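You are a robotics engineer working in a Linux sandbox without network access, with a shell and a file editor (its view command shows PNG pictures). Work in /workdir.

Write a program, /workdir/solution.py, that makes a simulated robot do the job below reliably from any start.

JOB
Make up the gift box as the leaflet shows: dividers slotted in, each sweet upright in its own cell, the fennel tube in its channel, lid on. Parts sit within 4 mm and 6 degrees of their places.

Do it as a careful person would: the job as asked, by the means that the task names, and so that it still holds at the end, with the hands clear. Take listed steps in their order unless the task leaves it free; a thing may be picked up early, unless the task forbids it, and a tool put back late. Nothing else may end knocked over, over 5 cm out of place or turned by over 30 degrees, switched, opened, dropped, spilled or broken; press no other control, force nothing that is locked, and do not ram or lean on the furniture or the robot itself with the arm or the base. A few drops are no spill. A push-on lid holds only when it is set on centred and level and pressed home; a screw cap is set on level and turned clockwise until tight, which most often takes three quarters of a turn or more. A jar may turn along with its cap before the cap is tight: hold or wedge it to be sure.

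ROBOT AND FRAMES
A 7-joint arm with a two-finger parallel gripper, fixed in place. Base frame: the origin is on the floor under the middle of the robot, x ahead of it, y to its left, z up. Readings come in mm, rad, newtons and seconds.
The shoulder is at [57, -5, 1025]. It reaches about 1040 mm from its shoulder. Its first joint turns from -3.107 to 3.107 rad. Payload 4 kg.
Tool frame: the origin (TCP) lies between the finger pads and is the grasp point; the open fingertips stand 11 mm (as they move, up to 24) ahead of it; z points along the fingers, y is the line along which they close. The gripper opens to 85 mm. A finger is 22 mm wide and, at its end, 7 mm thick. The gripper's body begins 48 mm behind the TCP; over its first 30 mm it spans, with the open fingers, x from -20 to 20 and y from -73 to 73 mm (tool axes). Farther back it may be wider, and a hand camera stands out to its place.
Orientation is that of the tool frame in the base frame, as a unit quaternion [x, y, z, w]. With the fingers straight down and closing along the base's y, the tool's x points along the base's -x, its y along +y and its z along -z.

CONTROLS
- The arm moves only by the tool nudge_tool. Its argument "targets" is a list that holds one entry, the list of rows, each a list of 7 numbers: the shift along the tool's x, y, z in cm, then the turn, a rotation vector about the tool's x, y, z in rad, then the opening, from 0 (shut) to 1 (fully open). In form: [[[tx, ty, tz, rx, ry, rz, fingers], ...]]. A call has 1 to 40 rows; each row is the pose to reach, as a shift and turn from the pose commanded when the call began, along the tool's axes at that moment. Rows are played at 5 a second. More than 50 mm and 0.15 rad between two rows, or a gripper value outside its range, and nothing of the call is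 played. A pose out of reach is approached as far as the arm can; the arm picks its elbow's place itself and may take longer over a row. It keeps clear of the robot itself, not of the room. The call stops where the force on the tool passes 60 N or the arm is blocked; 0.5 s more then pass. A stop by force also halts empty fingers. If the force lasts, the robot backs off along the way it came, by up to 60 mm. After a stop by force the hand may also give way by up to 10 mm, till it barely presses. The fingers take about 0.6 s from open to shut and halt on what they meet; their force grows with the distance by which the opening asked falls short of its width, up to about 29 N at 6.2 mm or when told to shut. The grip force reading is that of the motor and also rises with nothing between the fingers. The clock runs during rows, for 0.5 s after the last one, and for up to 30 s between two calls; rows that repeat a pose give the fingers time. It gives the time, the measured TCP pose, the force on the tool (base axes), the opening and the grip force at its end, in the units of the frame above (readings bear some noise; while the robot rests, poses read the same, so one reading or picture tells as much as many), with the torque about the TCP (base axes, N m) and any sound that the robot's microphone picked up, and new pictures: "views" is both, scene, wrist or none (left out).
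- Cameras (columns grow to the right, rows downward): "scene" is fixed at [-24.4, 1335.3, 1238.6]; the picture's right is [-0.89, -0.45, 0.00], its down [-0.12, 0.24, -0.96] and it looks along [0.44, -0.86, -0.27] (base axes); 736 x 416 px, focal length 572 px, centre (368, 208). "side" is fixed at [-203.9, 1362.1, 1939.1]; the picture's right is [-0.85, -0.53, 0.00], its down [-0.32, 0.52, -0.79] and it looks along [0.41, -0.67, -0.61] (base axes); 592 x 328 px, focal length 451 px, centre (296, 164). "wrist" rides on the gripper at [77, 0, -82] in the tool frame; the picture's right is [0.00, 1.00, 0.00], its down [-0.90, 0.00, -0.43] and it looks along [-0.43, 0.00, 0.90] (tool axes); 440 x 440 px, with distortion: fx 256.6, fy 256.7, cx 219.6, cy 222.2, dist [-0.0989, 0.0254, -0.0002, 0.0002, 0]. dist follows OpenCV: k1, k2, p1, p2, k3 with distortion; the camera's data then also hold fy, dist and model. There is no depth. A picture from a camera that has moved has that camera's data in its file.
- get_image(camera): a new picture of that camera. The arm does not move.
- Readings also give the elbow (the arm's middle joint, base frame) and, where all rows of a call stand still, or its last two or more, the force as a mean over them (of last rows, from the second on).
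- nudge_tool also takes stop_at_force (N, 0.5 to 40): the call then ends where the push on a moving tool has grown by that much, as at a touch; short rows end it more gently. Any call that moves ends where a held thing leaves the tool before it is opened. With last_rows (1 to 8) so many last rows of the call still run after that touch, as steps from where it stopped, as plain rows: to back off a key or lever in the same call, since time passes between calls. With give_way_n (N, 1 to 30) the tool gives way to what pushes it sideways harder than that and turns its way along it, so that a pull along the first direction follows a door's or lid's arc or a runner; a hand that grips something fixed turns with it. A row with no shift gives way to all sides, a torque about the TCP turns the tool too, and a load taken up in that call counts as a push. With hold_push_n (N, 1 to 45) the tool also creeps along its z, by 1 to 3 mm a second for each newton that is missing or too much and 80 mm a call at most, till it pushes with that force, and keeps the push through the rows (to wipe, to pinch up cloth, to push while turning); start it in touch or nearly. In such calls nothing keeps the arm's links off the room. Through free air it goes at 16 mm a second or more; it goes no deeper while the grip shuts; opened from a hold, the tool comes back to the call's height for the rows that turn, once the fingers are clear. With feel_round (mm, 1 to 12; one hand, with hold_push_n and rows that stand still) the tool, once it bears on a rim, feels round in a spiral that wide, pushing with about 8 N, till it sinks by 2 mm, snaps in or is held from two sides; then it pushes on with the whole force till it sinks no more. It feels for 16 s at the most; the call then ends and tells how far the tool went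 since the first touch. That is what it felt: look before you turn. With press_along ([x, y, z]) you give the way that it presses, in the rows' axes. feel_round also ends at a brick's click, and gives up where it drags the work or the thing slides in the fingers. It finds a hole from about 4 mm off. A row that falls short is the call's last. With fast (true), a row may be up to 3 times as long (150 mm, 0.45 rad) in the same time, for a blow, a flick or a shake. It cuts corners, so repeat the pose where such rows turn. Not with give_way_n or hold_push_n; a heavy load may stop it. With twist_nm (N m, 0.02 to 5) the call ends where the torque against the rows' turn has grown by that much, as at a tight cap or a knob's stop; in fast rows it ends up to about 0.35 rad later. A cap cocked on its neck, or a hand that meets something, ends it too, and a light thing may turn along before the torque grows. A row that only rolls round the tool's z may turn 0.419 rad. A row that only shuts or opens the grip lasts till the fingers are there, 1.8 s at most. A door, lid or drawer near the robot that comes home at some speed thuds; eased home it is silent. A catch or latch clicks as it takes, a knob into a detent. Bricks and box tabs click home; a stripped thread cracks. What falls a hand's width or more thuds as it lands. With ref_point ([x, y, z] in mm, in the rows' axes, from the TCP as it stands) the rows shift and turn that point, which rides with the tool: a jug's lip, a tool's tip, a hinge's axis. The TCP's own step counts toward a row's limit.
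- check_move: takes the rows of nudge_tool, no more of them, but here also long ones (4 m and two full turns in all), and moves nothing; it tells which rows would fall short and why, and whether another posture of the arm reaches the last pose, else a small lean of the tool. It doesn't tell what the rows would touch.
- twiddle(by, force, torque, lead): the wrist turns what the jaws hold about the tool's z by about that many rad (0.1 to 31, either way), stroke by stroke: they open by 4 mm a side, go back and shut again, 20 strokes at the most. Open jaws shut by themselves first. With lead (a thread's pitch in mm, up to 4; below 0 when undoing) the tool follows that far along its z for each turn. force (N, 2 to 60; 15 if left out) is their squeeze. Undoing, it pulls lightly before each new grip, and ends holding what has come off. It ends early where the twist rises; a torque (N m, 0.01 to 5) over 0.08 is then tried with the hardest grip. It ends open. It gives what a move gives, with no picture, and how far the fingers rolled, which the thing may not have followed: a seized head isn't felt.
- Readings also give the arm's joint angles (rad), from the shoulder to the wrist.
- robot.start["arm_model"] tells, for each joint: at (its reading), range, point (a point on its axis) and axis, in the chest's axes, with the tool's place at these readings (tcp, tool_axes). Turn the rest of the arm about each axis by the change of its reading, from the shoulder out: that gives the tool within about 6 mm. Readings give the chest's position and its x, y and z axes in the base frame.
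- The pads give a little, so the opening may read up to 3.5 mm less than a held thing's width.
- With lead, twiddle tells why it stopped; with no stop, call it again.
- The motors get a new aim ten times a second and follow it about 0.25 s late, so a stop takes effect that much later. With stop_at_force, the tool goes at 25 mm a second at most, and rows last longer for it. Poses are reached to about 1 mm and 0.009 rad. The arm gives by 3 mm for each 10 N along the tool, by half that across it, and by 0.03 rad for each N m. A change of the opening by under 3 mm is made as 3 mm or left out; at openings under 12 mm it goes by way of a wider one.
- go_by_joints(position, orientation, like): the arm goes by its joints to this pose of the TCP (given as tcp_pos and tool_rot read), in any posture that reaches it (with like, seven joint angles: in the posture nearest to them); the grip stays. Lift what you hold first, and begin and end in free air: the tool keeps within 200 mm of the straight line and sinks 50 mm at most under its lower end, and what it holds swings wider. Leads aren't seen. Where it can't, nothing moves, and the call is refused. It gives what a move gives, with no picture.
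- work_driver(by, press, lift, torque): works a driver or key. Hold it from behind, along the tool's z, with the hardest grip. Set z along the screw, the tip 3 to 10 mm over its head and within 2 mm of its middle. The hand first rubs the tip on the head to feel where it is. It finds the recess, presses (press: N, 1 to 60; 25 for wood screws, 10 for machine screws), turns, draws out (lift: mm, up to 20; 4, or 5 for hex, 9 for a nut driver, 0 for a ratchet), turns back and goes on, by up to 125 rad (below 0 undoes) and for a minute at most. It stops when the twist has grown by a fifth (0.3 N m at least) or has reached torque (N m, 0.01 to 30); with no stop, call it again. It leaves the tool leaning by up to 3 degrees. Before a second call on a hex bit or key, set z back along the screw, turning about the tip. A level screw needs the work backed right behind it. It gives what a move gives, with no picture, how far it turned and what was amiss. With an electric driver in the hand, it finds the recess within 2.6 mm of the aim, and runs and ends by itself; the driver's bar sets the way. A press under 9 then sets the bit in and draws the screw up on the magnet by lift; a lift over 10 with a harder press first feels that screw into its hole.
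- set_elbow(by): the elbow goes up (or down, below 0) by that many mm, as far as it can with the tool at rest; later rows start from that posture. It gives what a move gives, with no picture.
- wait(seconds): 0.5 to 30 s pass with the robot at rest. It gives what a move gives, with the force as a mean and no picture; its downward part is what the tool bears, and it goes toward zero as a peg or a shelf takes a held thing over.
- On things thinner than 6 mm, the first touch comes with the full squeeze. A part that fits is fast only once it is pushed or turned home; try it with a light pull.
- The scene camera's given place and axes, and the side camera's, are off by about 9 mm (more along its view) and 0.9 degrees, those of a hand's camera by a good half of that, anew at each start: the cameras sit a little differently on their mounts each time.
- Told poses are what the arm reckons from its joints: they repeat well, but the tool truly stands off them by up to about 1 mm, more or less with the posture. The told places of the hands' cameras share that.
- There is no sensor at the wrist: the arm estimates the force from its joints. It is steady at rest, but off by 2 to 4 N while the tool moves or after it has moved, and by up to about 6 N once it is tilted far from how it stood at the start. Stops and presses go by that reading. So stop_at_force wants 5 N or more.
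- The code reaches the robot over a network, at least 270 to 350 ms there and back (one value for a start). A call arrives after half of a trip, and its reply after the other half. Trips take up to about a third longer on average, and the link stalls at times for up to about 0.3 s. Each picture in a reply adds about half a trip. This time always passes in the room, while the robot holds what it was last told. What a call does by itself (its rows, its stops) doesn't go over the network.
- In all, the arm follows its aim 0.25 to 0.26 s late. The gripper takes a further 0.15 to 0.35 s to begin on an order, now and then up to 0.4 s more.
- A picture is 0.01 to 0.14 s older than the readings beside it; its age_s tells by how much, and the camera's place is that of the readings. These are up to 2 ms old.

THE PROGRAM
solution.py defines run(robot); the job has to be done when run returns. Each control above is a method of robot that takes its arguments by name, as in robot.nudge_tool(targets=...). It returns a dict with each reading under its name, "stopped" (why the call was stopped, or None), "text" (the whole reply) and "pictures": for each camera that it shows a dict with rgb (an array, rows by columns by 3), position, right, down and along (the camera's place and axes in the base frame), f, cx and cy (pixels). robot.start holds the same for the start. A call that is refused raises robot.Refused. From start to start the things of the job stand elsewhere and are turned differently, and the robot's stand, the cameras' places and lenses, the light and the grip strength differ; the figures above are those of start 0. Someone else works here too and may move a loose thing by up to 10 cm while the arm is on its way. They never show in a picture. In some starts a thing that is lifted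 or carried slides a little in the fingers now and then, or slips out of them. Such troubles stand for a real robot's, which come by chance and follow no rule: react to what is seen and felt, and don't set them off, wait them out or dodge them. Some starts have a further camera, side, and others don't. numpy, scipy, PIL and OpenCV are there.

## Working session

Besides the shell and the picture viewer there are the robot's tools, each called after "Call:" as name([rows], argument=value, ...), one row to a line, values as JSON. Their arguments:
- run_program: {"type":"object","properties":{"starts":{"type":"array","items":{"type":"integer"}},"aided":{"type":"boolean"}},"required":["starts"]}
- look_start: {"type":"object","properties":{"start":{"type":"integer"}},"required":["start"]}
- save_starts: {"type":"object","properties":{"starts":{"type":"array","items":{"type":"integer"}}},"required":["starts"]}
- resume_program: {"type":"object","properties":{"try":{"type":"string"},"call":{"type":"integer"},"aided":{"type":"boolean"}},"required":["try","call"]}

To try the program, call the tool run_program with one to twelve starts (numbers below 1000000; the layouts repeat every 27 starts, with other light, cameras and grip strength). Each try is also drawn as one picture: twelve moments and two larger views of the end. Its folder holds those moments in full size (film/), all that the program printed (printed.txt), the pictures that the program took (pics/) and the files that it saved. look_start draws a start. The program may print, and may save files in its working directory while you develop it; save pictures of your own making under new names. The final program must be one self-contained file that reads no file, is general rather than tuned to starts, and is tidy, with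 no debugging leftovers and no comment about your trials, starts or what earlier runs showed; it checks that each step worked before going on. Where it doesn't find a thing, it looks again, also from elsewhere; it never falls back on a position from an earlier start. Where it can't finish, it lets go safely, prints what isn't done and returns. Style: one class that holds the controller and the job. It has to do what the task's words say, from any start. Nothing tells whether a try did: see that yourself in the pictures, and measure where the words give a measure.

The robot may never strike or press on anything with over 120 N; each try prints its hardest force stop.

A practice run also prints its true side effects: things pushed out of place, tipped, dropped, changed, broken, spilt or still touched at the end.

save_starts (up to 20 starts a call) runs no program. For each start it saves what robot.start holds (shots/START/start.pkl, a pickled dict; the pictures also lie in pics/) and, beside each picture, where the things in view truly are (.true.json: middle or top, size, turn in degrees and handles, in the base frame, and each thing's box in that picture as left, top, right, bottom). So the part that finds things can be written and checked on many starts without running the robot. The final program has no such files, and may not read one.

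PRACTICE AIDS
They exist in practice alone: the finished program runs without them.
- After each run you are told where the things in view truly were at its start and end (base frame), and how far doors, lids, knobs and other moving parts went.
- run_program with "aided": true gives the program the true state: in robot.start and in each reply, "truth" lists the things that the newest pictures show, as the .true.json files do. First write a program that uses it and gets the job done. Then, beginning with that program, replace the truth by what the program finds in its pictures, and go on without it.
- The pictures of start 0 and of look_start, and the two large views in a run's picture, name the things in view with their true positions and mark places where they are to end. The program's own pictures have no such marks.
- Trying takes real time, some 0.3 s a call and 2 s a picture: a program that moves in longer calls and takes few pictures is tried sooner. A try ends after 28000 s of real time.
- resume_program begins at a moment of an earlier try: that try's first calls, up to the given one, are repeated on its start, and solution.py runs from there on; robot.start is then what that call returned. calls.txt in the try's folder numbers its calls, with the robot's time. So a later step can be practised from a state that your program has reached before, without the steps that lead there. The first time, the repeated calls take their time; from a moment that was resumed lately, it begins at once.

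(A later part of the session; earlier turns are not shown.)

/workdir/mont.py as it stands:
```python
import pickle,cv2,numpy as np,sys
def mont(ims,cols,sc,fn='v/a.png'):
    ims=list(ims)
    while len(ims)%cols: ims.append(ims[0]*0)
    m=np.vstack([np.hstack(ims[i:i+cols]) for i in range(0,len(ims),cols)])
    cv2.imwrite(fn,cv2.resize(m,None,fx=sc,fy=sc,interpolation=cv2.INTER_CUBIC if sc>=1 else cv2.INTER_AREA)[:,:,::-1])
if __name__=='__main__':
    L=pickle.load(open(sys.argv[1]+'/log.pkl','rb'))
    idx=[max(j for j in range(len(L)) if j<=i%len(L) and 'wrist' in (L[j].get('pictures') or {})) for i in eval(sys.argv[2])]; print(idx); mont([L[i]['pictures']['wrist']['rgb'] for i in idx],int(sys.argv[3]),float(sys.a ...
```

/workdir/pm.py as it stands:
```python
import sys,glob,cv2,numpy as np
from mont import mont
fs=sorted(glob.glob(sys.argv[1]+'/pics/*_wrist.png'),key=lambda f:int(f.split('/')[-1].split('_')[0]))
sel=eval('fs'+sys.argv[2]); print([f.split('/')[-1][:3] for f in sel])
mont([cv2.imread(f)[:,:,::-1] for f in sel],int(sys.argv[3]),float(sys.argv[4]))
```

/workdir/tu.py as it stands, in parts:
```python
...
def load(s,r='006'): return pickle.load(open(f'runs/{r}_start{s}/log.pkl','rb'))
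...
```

Call:
resume_program(try="048_start3007", call=333)

```text
start 3007: the program ran to its end; ended at 864 s after 0 calls; force stops 0; side effects: none; picture: runs/054_start3007/film.png
truly, at the start (base frame, mm): open gift box middle [545.0, 98.0, 777.0], turned 68.0 degrees; long divider middle [520.0, 370.0, 778.0], turned 0.0 degrees; long divider middle [520.0, 345.0, 778.0], turned 0.0 degrees; short divider middle [520.0, 320.0, 778.0], turned 0.0 degrees; short divider middle [520.0, 295.0, 778.0], turned 0.0 degrees; short divider middle [520.0, 270.0, 778.0], turned 0.0 degrees; gift box lid middle [545.0, 536.0, 786.0], turned 16.0 degrees; orange laddu middle [446.0, -134.0, 778.0], turned -85.0 degrees; orange laddu middle [452.0, -198.0, 778.0], turned -85.0 degrees; orange laddu middle [457.0, -261.0, 778.0], turned -85.0 degrees; pistachio barfi middle [498.0, -129.0, 778.0], turned -85.0 degrees; pistachio barfi middle [504.0, -193.0, 778.0], turned -85.0 degrees; pistachio barfi middle [509.0, -257.0, 778.0], turned -85.0 degrees; brown peda middle [550.0, -125.0, 778.0], turned -85.0 degrees; brown peda middle [555.0, -189.0, 778.0], turned -85.0 degrees; brown peda middle [561.0, -252.0, 778.0], turned -85.0 degrees
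truly, at the end (base frame, mm): open gift box middle [545.0, 98.0, 777.0], turned 67.0 degrees; long divider middle [534.0, 103.0, 774.0], turned 67.0 degrees; long divider middle [576.0, 85.0, 774.0], turned 67.0 degrees; short divider middle [537.0, 52.0, 774.0], turned -23.0 degrees; short divider middle [556.0, 95.0, 774.0], turned -23.0 degrees; short divider middle [573.0, 137.0, 774.0], turned -23.0 degrees; gift box lid middle [545.0, 535.0, 786.0], turned 16.0 degrees; orange laddu middle [487.0, 47.0, 778.0], turned 12.0 degrees; orange laddu middle [546.0, 73.0, 778.0], turned -84.0 degrees; orange laddu middle [606.0, 99.0, 778.0], turned -72.0 degrees; pistachio barfi middle [564.0, 116.0, 778.0], turned -113.0 degrees; pistachio barfi middle [505.0, 91.0, 778.0], turned -113.0 degrees; pistachio barfi middle [625.0, 141.0, 778.0], turned -113.0 degrees; brown peda middle [571.0, 13.0, 778.0], turned -90.0 degrees; brown peda middle [580.0, 157.0, 778.0], turned 7.0 degrees; brown peda middle [523.0, 131.0, 778.0], turned -73.0 degrees
time: 863.5
tcp_pos: [487.7, 325.9, 928.7]
tool_rot: [0.977, 0.155, 0.144, -0.026]
ft_force: [1.0, -0.9, 0.0]
ft_torque: [0.05, 0.18, 0.08]
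gripper_width: 85.3
finger_force: 0.0
joint angles: [3.06, -1.031, 1.585, 1.712, 1.321, 1.401, -1.325]
elbow: [418.0, -16.8, 1246.0]
out of reach, approached as far as the arm can: row 8 (row 8: joint 1 at its end (1 is at the shoulder); short by 30.0 mm and 0.105 rad)
joints allow a turn about the tool's z of: [1.745, -4.363]
chest position: [-0.2, -0.0, 1024.9]
chest axes: [[1.0, 0.0, 0.0], [0.0, 1.0, 0.0], [0.0, 0.0, 1.0]]
{'at': [-0.62186, 0.41696, -1.11317, 1.54322, 0.37612, 1.41668, 2.62585], 'range': [[-3.05433, 3.05433], [-2.19911, 2.19911], [-3.05433, 3.05433], [0.03491, 2.53073], [-3.05433, 3.05433], [-2.04204, 2.04204], [-3.05433, 3.05433]], 'point': [[60.0, 0.0, -128.4], [56.9, -4.4, 0.0], [122.4, -59.2, 192.4], [189.0, -103.5, 387.0], [365.6, 3.4, 357.3], [456.6, 55.1, 341.1], [456.5, 55.3, 173.6]], 'axis': [[0.0, 0.0, 1.0], [0.5826, 0.8128, 0.0], [-0.3292, 0.236, -0.9143], [-0.4093, 0.8369, 0.3634], [-0.8597, -0.4871, 0.1536], [-0.4929, 0.8701, 0.0005], [0.0004, -0.0003, 1.0]], 'slides': [False, False, False, False, False, False, False], 'tcp': [456.4, 55.4, 31.6], 'tool_axes': [[-1.0, 0.0003, 0.0004], [0.0003, 1.0, 0.0003], [-0.0004, 0.0003, -1.0]]}
```

View /workdir/runs/048_start3007/film.png

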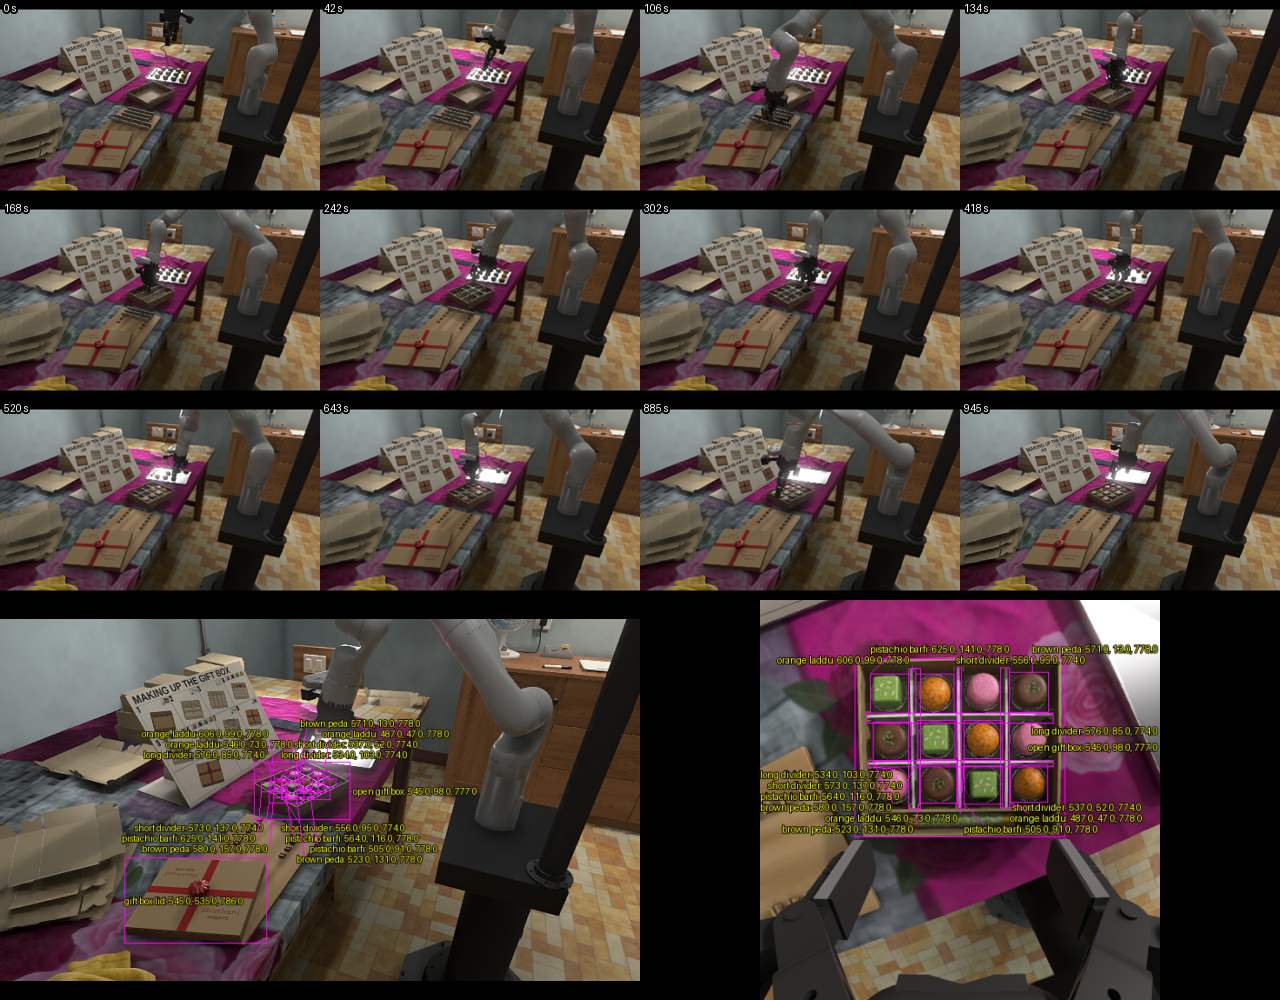

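```bash
cd /workdir; cp final_v1.py solution.py; python3 - <<'EOF'
import pickle,glob,numpy as np,re
np.set_printoptions(precision=2,suppress=True,linewidth=200)
for d in sorted(glob.glob('runs/04[1-7]_start*')):
    try: L=pickle.load(open(d+'/log.pkl','rb'))
    except Exception: continue
    J=np.array([l['joint angles'] for l in L])
    short=sum('out of reach' in l['text'] for l in L)
    print(d[5:],L[0]['name'][:3],J[0,:3],'min',J.min(0)[[0,1,2,4]],'max',J.max(0)[[0,1,2,4]],'short',short, 'j2min at',J[:,1].argmin(), np.array(L[J[:,1].argmin()]['tcp_pos']))
EOF
```

```text
041_start1001 nud [ 0.14  0.18 -0.41] min [-1.94 -0.02 -1.78 -0.18] max [ 0.79  1.3  -0.11  1.02] short 0 j2min at 170 [ 361.2 -126.7  946.3]
041_start1002 nud [ 0.08  0.19 -0.49] min [-0.58  0.11 -1.07 -0.31] max [0.76 1.27 0.29 0.78] short 0 j2min at 1 [ 504.8 -110.3 1042.8]
041_start1003 nud [0.88 0.16 0.45] min [-0.16  0.05 -0.58 -0.98] max [1.47 1.26 1.25 0.32] short 0 j2min at 190 [420.4 -46.1 947. ]
041_start1004 nud [0.92 0.16 0.5 ] min [-0.61  0.04 -0.58 -0.4 ] max [1.18 1.16 0.75 0.5 ] short 0 j2min at 123 [411.3 -82.6 947.1]
041_start1005 nud [ 0.31  0.17 -0.21] min [-0.68  0.09 -1.   -0.55] max [0.88 1.18 0.61 0.69] short 0 j2min at 128 [ 414.6 -126.1  946.8]
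041_start1006 nud [-1.83 -0.3  -2.02] min [-3.06 -1.47 -2.49 -1.6 ] max [-1.71 -0.21 -0.91 -0.22] short 1 j2min at 285 [655.  229.7 809.2]
041_start1007 nud [-0.04  0.21 -0.64] min [-0.81  0.12 -1.13 -0.12] max [ 0.75  1.3  -0.04  0.89] short 0 j2min at 1 [ 505.  -110.5 1043. ]
041_start1008 nud [ 0.33  0.16 -0.19] min [-0.47  0.1  -1.02 -0.22] max [0.89 1.07 0.09 0.65] short 0 j2min at 1 [ 505.2 -110.6 1043.2]
045_start1006 nud [-1.82 -0.3  -2.02] min [-3.07 -1.51 -2.52 -1.7 ] max [-1.74 -0.21 -0.94 -0.21] short 31 j2min at 374 [621.6 156.2 868.9]
045_start1008 nud [ 0.33  0.16 -0.19] min [-1.28  0.09 -1.13 -0.46] max [1.54 1.19 1.06 1.32] short 0 j2min at 278 [ 505.  -109.8 1043.8]
045_start2007 nud [ 0.34  0.16 -0.18] min [-0.6   0.1  -0.85 -0.22] max [0.95 1.25 0.24 0.62] short 0 j2min at 1 [ 504.8 -110.5 1043.2]
045_start2018 nud [0.52 0.16 0.02] min [-0.76  0.1  -0.82 -0.25] max [0.98 1.14 0.43 0.73] short 0 j2min at 1 [ 505.2 -110.4 1042.7]
045_start2025 nud [1.01 0.16 0.61] min [-0.12  0.1  -0.23 -0.37] max [1.25 0.89 0.91 0.39] short 0 j2min at 26 [ 505.2 -109.7 1043.5]
045_start2030 nud [0.51 0.16 0.02] min [-0.9  -0.   -1.06 -0.25] max [0.97 0.93 0.32 0.76] short 0 j2min at 223 [ 474.9  -20.1 1043.5]
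045_start2034 nud [ 0.08  0.18 -0.49] min [-0.84  0.11 -1.06 -0.17] max [ 0.76  1.29 -0.11  0.83] short 0 j2min at 1 [ 504.4 -110.2 1043.6]
045_start2036 nud [0.72 0.15 0.27] min [-1.82 -0.07 -1.88 -0.3 ] max [1.1  1.2  0.61 1.  ] short 0 j2min at 187 [363.6 -65.3 947. ]
045_start2041 nud [ 0.24  0.17 -0.3 ] min [-0.75  0.06 -1.04 -0.67] max [0.99 1.18 0.72 0.71] short 0 j2min at 168 [417.9 -77.9 947.4]
046_start1006 go_ [-0.09  0.12 -0.1 ] min [-0.6   0.1  -0.87 -0.22] max [0.88 1.28 0.1  0.69] short 0 j2min at 251 [ 504.5 -110.4 1052.2]
046_start1008 nud [ 0.33  0.16 -0.19] min [-0.61  0.1  -0.83 -0.22] max [0.91 1.25 0.17 0.62] short 0 j2min at 1 [ 505.2 -110.6 1043.2]
046_start2025 nud [1.05 0.17 0.66] min [-0.76  0.11 -0.59 -0.35] max [1.23 1.23 0.84 0.43] short 0 j2min at 1 [ 505.3 -109.8 1043.7]
046_start2028 go_ [-0.02  0.12 -0.01] min [-0.46  0.1  -0.89 -0.49] max [0.89 1.26 0.48 0.57] short 0 j2min at 2 [ 504.5 -110.1 1043.5]
046_start2030 nud [0.51 0.16 0.02] min [-0.69  0.04 -0.73 -0.25] max [1.19 1.17 0.35 0.55] short 0 j2min at 143 [409.5 -82.6 947.2]
046_start2035 nud [ 0.4   0.16 -0.1 ] min [-0.67  0.   -0.82 -1.04] max [1.38 1.21 1.76 0.68] short 0 j2min at 168 [ 375.6 -158.9  949.1]
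046_start2036 nud [0.72 0.15 0.27] min [-1.02 -0.11 -1.07 -0.32] max [1.1  1.3  0.62 0.93] short 0 j2min at 311 [368.6 -14.1 955.3]
046_start2048 go_ [-0.06  0.12 -0.07] min [-0.34  0.1  -0.9  -0.6 ] max [0.97 1.22 0.76 0.54] short 0 j2min at 2 [ 504.8 -110.8 1043.8]
047_start2025 nud [0.94 0.15 0.53] min [-1.15 -0.01 -0.97 -0.81] max [1.2  1.33 0.92 0.78] short 0 j2min at 715 [ 474.3  -19.6 1043.3]
```

```bash
cd /workdir && ls runs/048_start3009/pics | grep -c wrist.png; python3 pm.py runs/048_start3009 "[-24:]" 6 0.6
```

```text
283
['534', '535', '536', '537', '538', '539', '546', '547', '549', '550', '551', '552', '556', '557', '558', '559', '560', '561', '571', '572', '573', '575', '576', '582']
```

View /workdir/v/a.png

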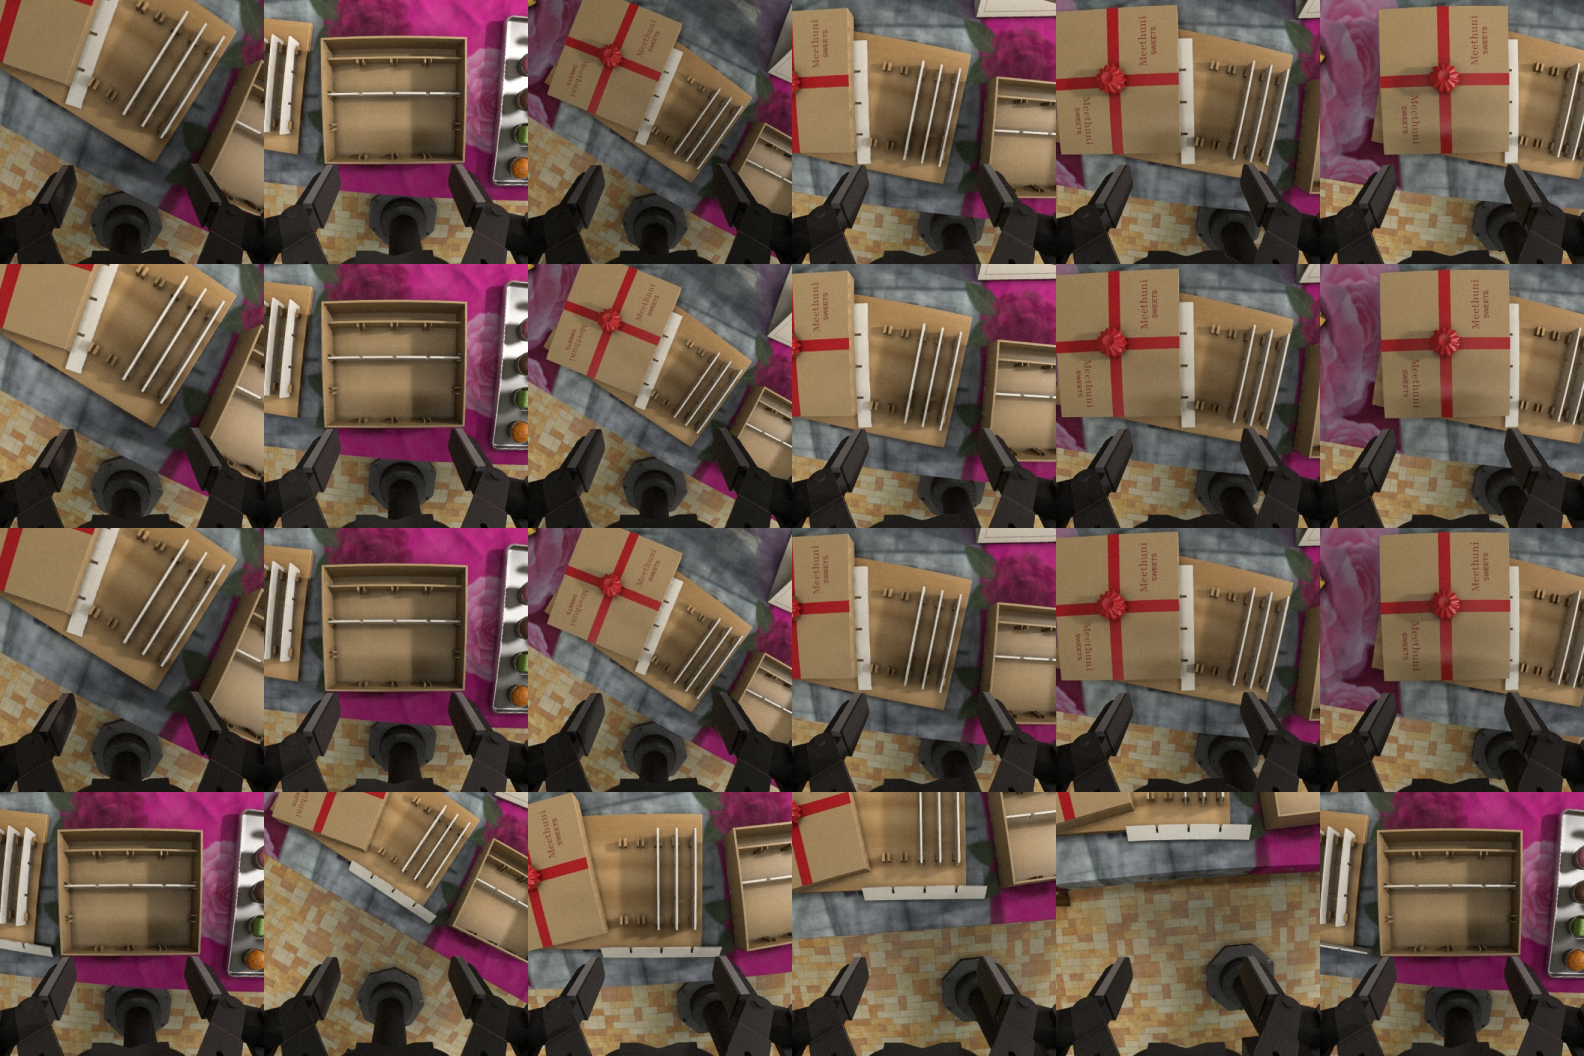

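```bash
cd /workdir && python3 pm.py runs/048_start3009 "[14:44]" 6 0.6; awk '{printf "%s:%s ", $1, $2}' runs/048_start3009/calls.txt | cut -c1-1300
```

```text
['022', '024', '033', '035', '036', '037', '039', '040', '041', '051', '052', '054', '055', '056', '058', '067', '068', '069', '071', '072', '073', '074', '081', '083', '091', '092', '093', '094', '096', '097']
1:6.3 2:9.2 3:13.2 4:31.8 5:37.5 6:40.6 7:44.4 8:48.1 9:50.2 10:54.0 11:57.9 12:81.7 13:84.7 14:92.9 15:96.7 16:98.6 17:101.0 18:103.0 19:104.8 20:106.1 21:107.9 22:110.5 23:113.1 24:115.7 25:118.2 26:122.5 27:124.5 28:126.4 29:134.0 30:137.8 31:139.8 32:141.4 33:143.5 34:145.9 35:148.7 36:151.3 37:153.9 38:158.0 39:159.7 40:161.8 41:170.2 42:174.1 43:176.1 44:177.7 45:179.6 46:182.0 47:184.6 48:187.2 49:189.8 50:193.8 51:195.7 52:197.7 53:206.8 54:208.7 55:211.1 56:213.1 57:214.9 58:217.1 59:220.7 60:222.3 61:223.9 62:225.7 63:227.3 64:231.7 65:233.6 66:235.2 67:239.6 68:242.2 69:244.8 70:247.2 71:251.1 72:253.2 73:255.0 74:262.8 75:267.0 76:269.0 77:270.6 78:272.6 79:274.9 80:277.5 81:280.1 82:282.7 83:286.4 84:288.3 85:290.1 86:297.9 87:301.9 88:303.8 89:305.4 90:307.4 91:309.8 92:312.4 93:315.1 94:317.6 95:321.5 96:323.2 97:325.0 98:334.8 99:337.1 100:338.7 101:341.3 102:343.9 103:346.5 104:350.2 105:352.0 106:353.9 107:362.4 108:366.4 109:368.3 110:369.9 111:371.7 112:374.1 113:376.7 114:379.2 115:381.8 116:385.8 117:387.7 118:389.5 119:396.8 120:400.8 121:402.6 122:404.2 123:406.0 124:408.4 125:411.0 126:413.5 127:416.1 128:420.2 129:422.1 130:423.9 131:437.4 132:440.1 133:441.7 134:444.2 135:446.8 136:449.4 137:453.4 138:455.3 139:457.2 140:464.8 141:468.7 142:470.7 143:47
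```

View /workdir/v/a.png

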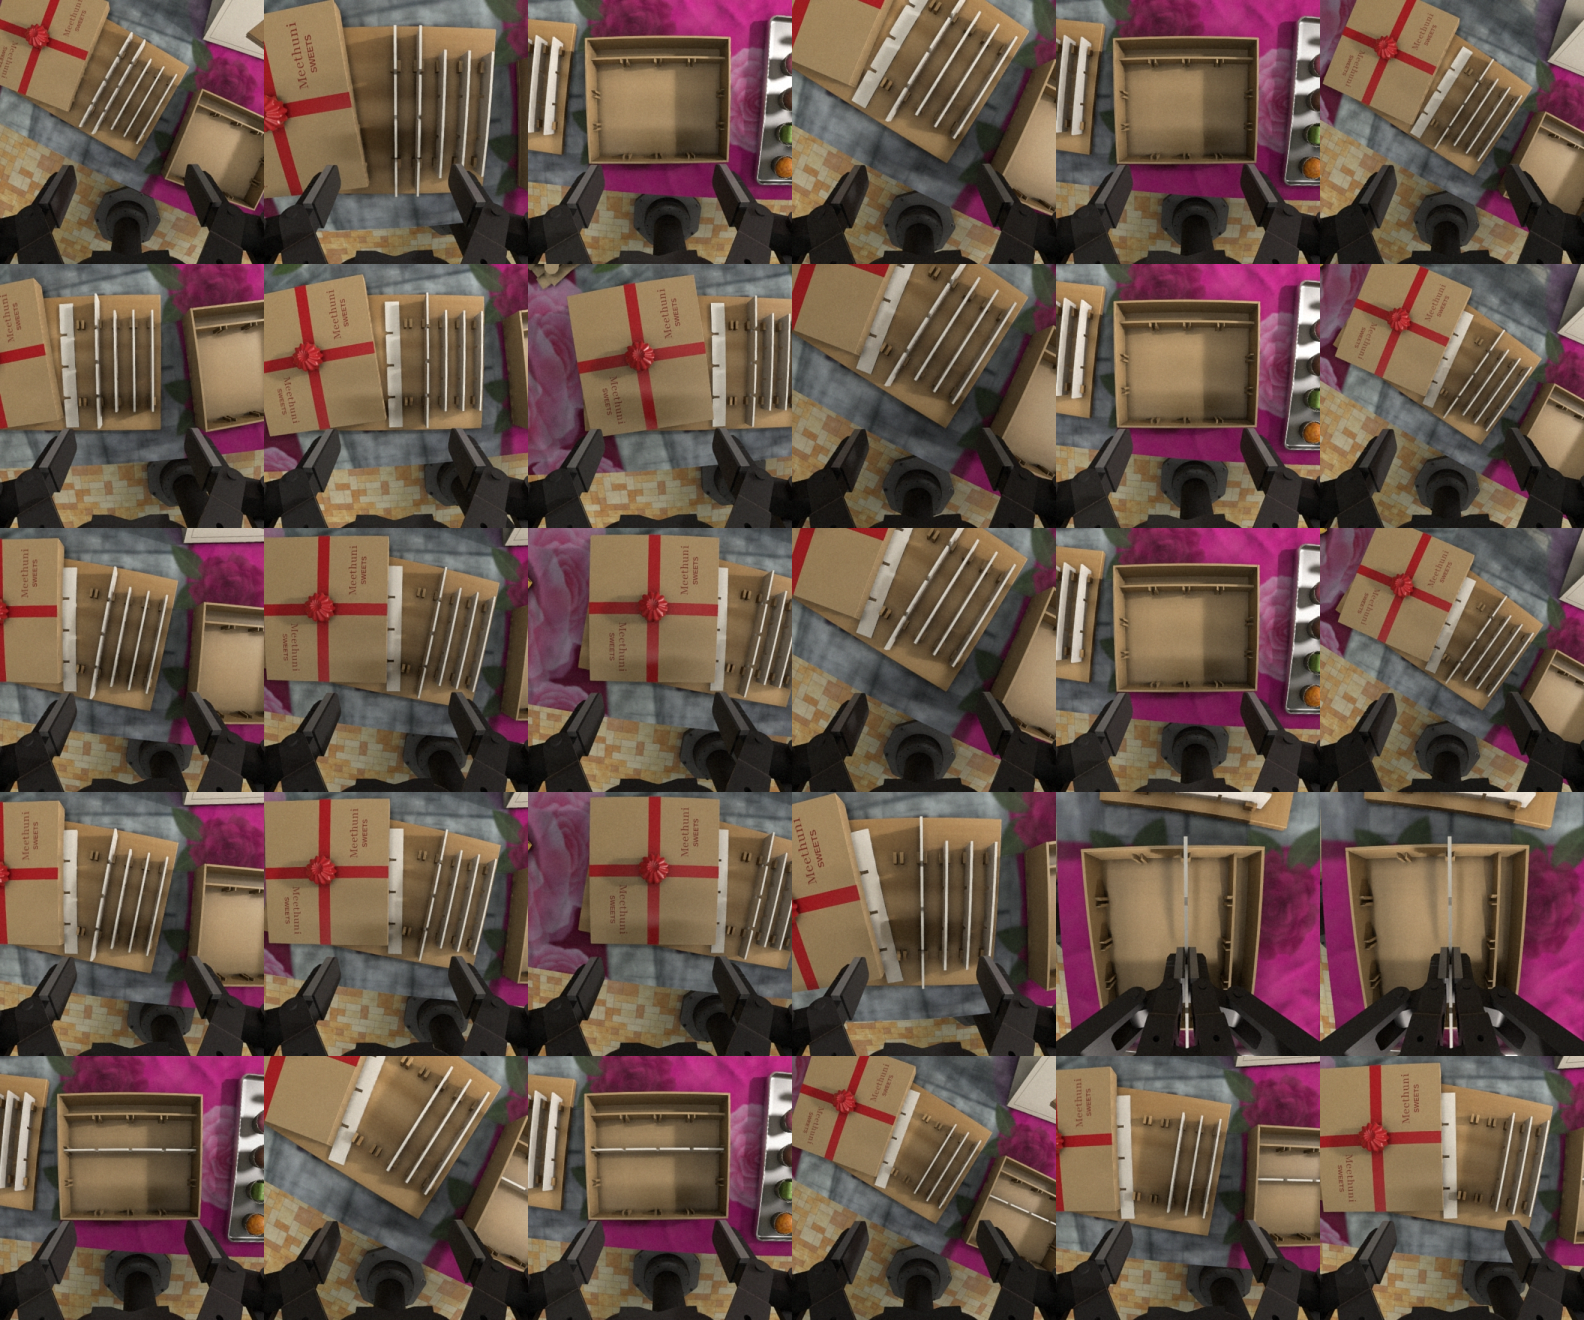

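```bash
cd /workdir && for d in runs/04[156]_*; do grep -A12 "^#[0-9]* lid " $d/dbg.txt | grep -E "held|lid\?|lower" | tail -4 | sed 's/^#[0-9]* *//; s/stopped in.*/STOP/' | tr '\n' '|' | tr -s ' ' | cut -c1-260; echo; done | grep .
```

```text
held ([-0.98 0.07 0.62] [-0.29 0.17 -0.08] 59) 34.80|held ([-0.08 0.12 -0.38] [ 0.01 -0.06 -0.03] 59) 34.80|lower 6.93 (-2.80 -3.10 11.30) |lid? ([ 0.83 -0.58 0.01] [-0.1 0.28 0.2 ] 108)|
held ([-0.3 -0.34 0.31] [-0.57 -0.06 0.05] 63) 34.80|held ([-0.02 0.06 -0.14] [ 0.02 -0.08 -0.06] 63) 34.80|lower 6.82 (-2.70 0.90 9.50) |lid? ([ 0.51 -0.19 0.01] [0.06 0.13 0.27] 110)|
held ([-1.11 -1. 0.25] [ 0.13 -0.05 -0.04] 58) 34.80|held ([ 0.08 -0.19 -0.15] [ 0.12 -0.04 0.02] 58) 34.80|lower 6.68 (-4.00 -2.80 10.50) |lid? ([ 0.96 1.37 -0.31] [-0.01 -0.01 -0.08] 108)|
held ([-0.71 0.94 0.37] [ 0.13 -0.09 -0.02] 62) 34.30|held ([0.26 0.13 0.03] [ 0.02 -0.01 0.01] 64) 34.30|lower 6.98 (-1.40 -0.60 11.10) |lid? ([0.12 0.89 0.06] [-0.23 -0.13 -0.2 ] 111)|
held ([ 0.73 -1.35 0.5 ] [-0.34 -0.06 0. ] 69) 34.80|held ([0.02 0.05 0.02] [-0.03 0.02 0.01] 66) 34.80|lower 7.40 (-3.40 -0.80 10.50) |lid? ([ 1.01 -0.21 0.15] [-0.19 0.09 -0.02] 111)|
held ([ 1.34 -0.8 0.07] [ 0.4 -0.33 -0.1 ] 61) 34.60|held ([ 0.25 -0.19 -0.21] [-0.11 0.08 -0.06] 61) 34.60|lower 6.76 (-5.90 -2.10 9.50) |lid? ([-0.17 -0.97 -0.14] [ 0.11 0.2 -0.21] 108)|
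held ([0.01 0.16 0.76] [-0.09 -0.13 0.01] 49) 34.70|held ([-0. 0.01 0.11] [-0. 0. 0.] 49) 34.70|lower 7.35 (-2.10 -0.20 9.40) |lid? ([-0.4 0.38 0.03] [0.35 0.11 0.31] 111)|
held ([-1.29 0.48 0.14] [-0.3 -0.02 0.01] 63) 34.80|held ([-0.29 -0.33 0.31] [-0.03 0.09 -0.05] 62) 34.80|lower 7.08 (-2.80 -1.00 11.30) |lid? ([ 0.62 -0.15 0.27] [-0.02 0.01 -0.05] 109)|
held ([-0.15 0.29 1.07] [0.09 0.1 0.17] 58) 35.00|held ([ 0.16 -0.14 -0.26] [ 0. -0.05 -0.08] 58) 35.00|lower 9.94 (-0.40 1.10 13.60) |lid? ([-1.66 1.22 -0.05] [0.33 0.07 0.71] 108)|
held ([ 2.59 -0.97 0.24] [-0.52 -0.1 0.09] 71) 34.40|held ([-0.3 0.04 -0.46] [ 0. 0.05 -0.08] 70) 34.40|lower 6.82 (-3.70 0.40 10.10) |lid? ([ 0.95 -0.06 0.68] [-0.1 0.16 0.02] 111)|
held ([-0.17 0.16 0.72] [-0.07 0.06 0.08] 62) 34.80|held ([ 0.12 0.02 -0.08] [-0.03 -0.02 -0.03] 62) 34.80|lower 6.92 (-2.60 -2.40 10.00) |lid? ([-0.75 -1.2 -0.11] [0.08 0.3 0.16] 113)|
held ([-0.24 -0.71 0.48] [-0.18 -0.01 0.24] 57) 34.80|held ([ 0.14 -0.02 -0.09] [ 0.02 0.01 -0.01] 57) 34.80|lower 7.06 (-3.50 0.70 9.70) |lid? ([-0.89 1.28 0.12] [ 0.09 -0.27 -0.04] 108)|
held ([ 0.37 0.85 -0.25] [-0.5 -0.14 0.04] 56) 34.80|held ([-0.08 -0.16 0.03] [-0.03 0.02 -0.16] 56) 34.80|lower 6.83 (-2.60 0.50 7.00) |lid? ([ 0.55 -0.48 0.13] [0.28 0.02 0.19] 111)|
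held ([ 0.9 -0.67 0.77] [ 0.25 -0.07 0.08] 68) 34.60|held ([ 0.2 -0.38 0.24] [-0.05 0.02 -0.02] 67) 34.60|lower 7.35 (-3.90 -0.40 13.30) |lid? ([0.97 0.37 0.06] [-0.33 -0.28 0.23] 110)|
held ([-1.77 -0.19 0.38] [0.1 0.15 0.19] 68) 34.50|held ([-0.04 -0.06 -0.11] [0.09 0. 0.03] 68) 34.50|lower 6.71 (-3.30 -2.70 11.70) |lid? ([ 0.95 -0.77 0.12] [-0.07 0.05 0.09] 110)|
held ([-0.12 0.61 -0.44] [-0.05 -0.29 0.05] 54) 34.80|held ([ 0.14 -0.36 -0.19] [-0.01 0.04 -0.11] 54) 34.80|lower 6.28 (-0.60 -0.40 10.20) |lid? ([ 0.68 1.48 -0.03] [-0.12 -0.03 0.07] 112)|
held ([0.4 0.18 0.01] [-0.33 0.4 -0.05] 54) 34.80|held ([-0.03 0.1 0.08] [-0.21 -0.04 -0.12] 53) 34.80|lower 6.55 (-4.00 -0.70 9.20) |lid? ([0.48 1.34 0.19] [-0.02 -0.14 0.11] 111)|
```

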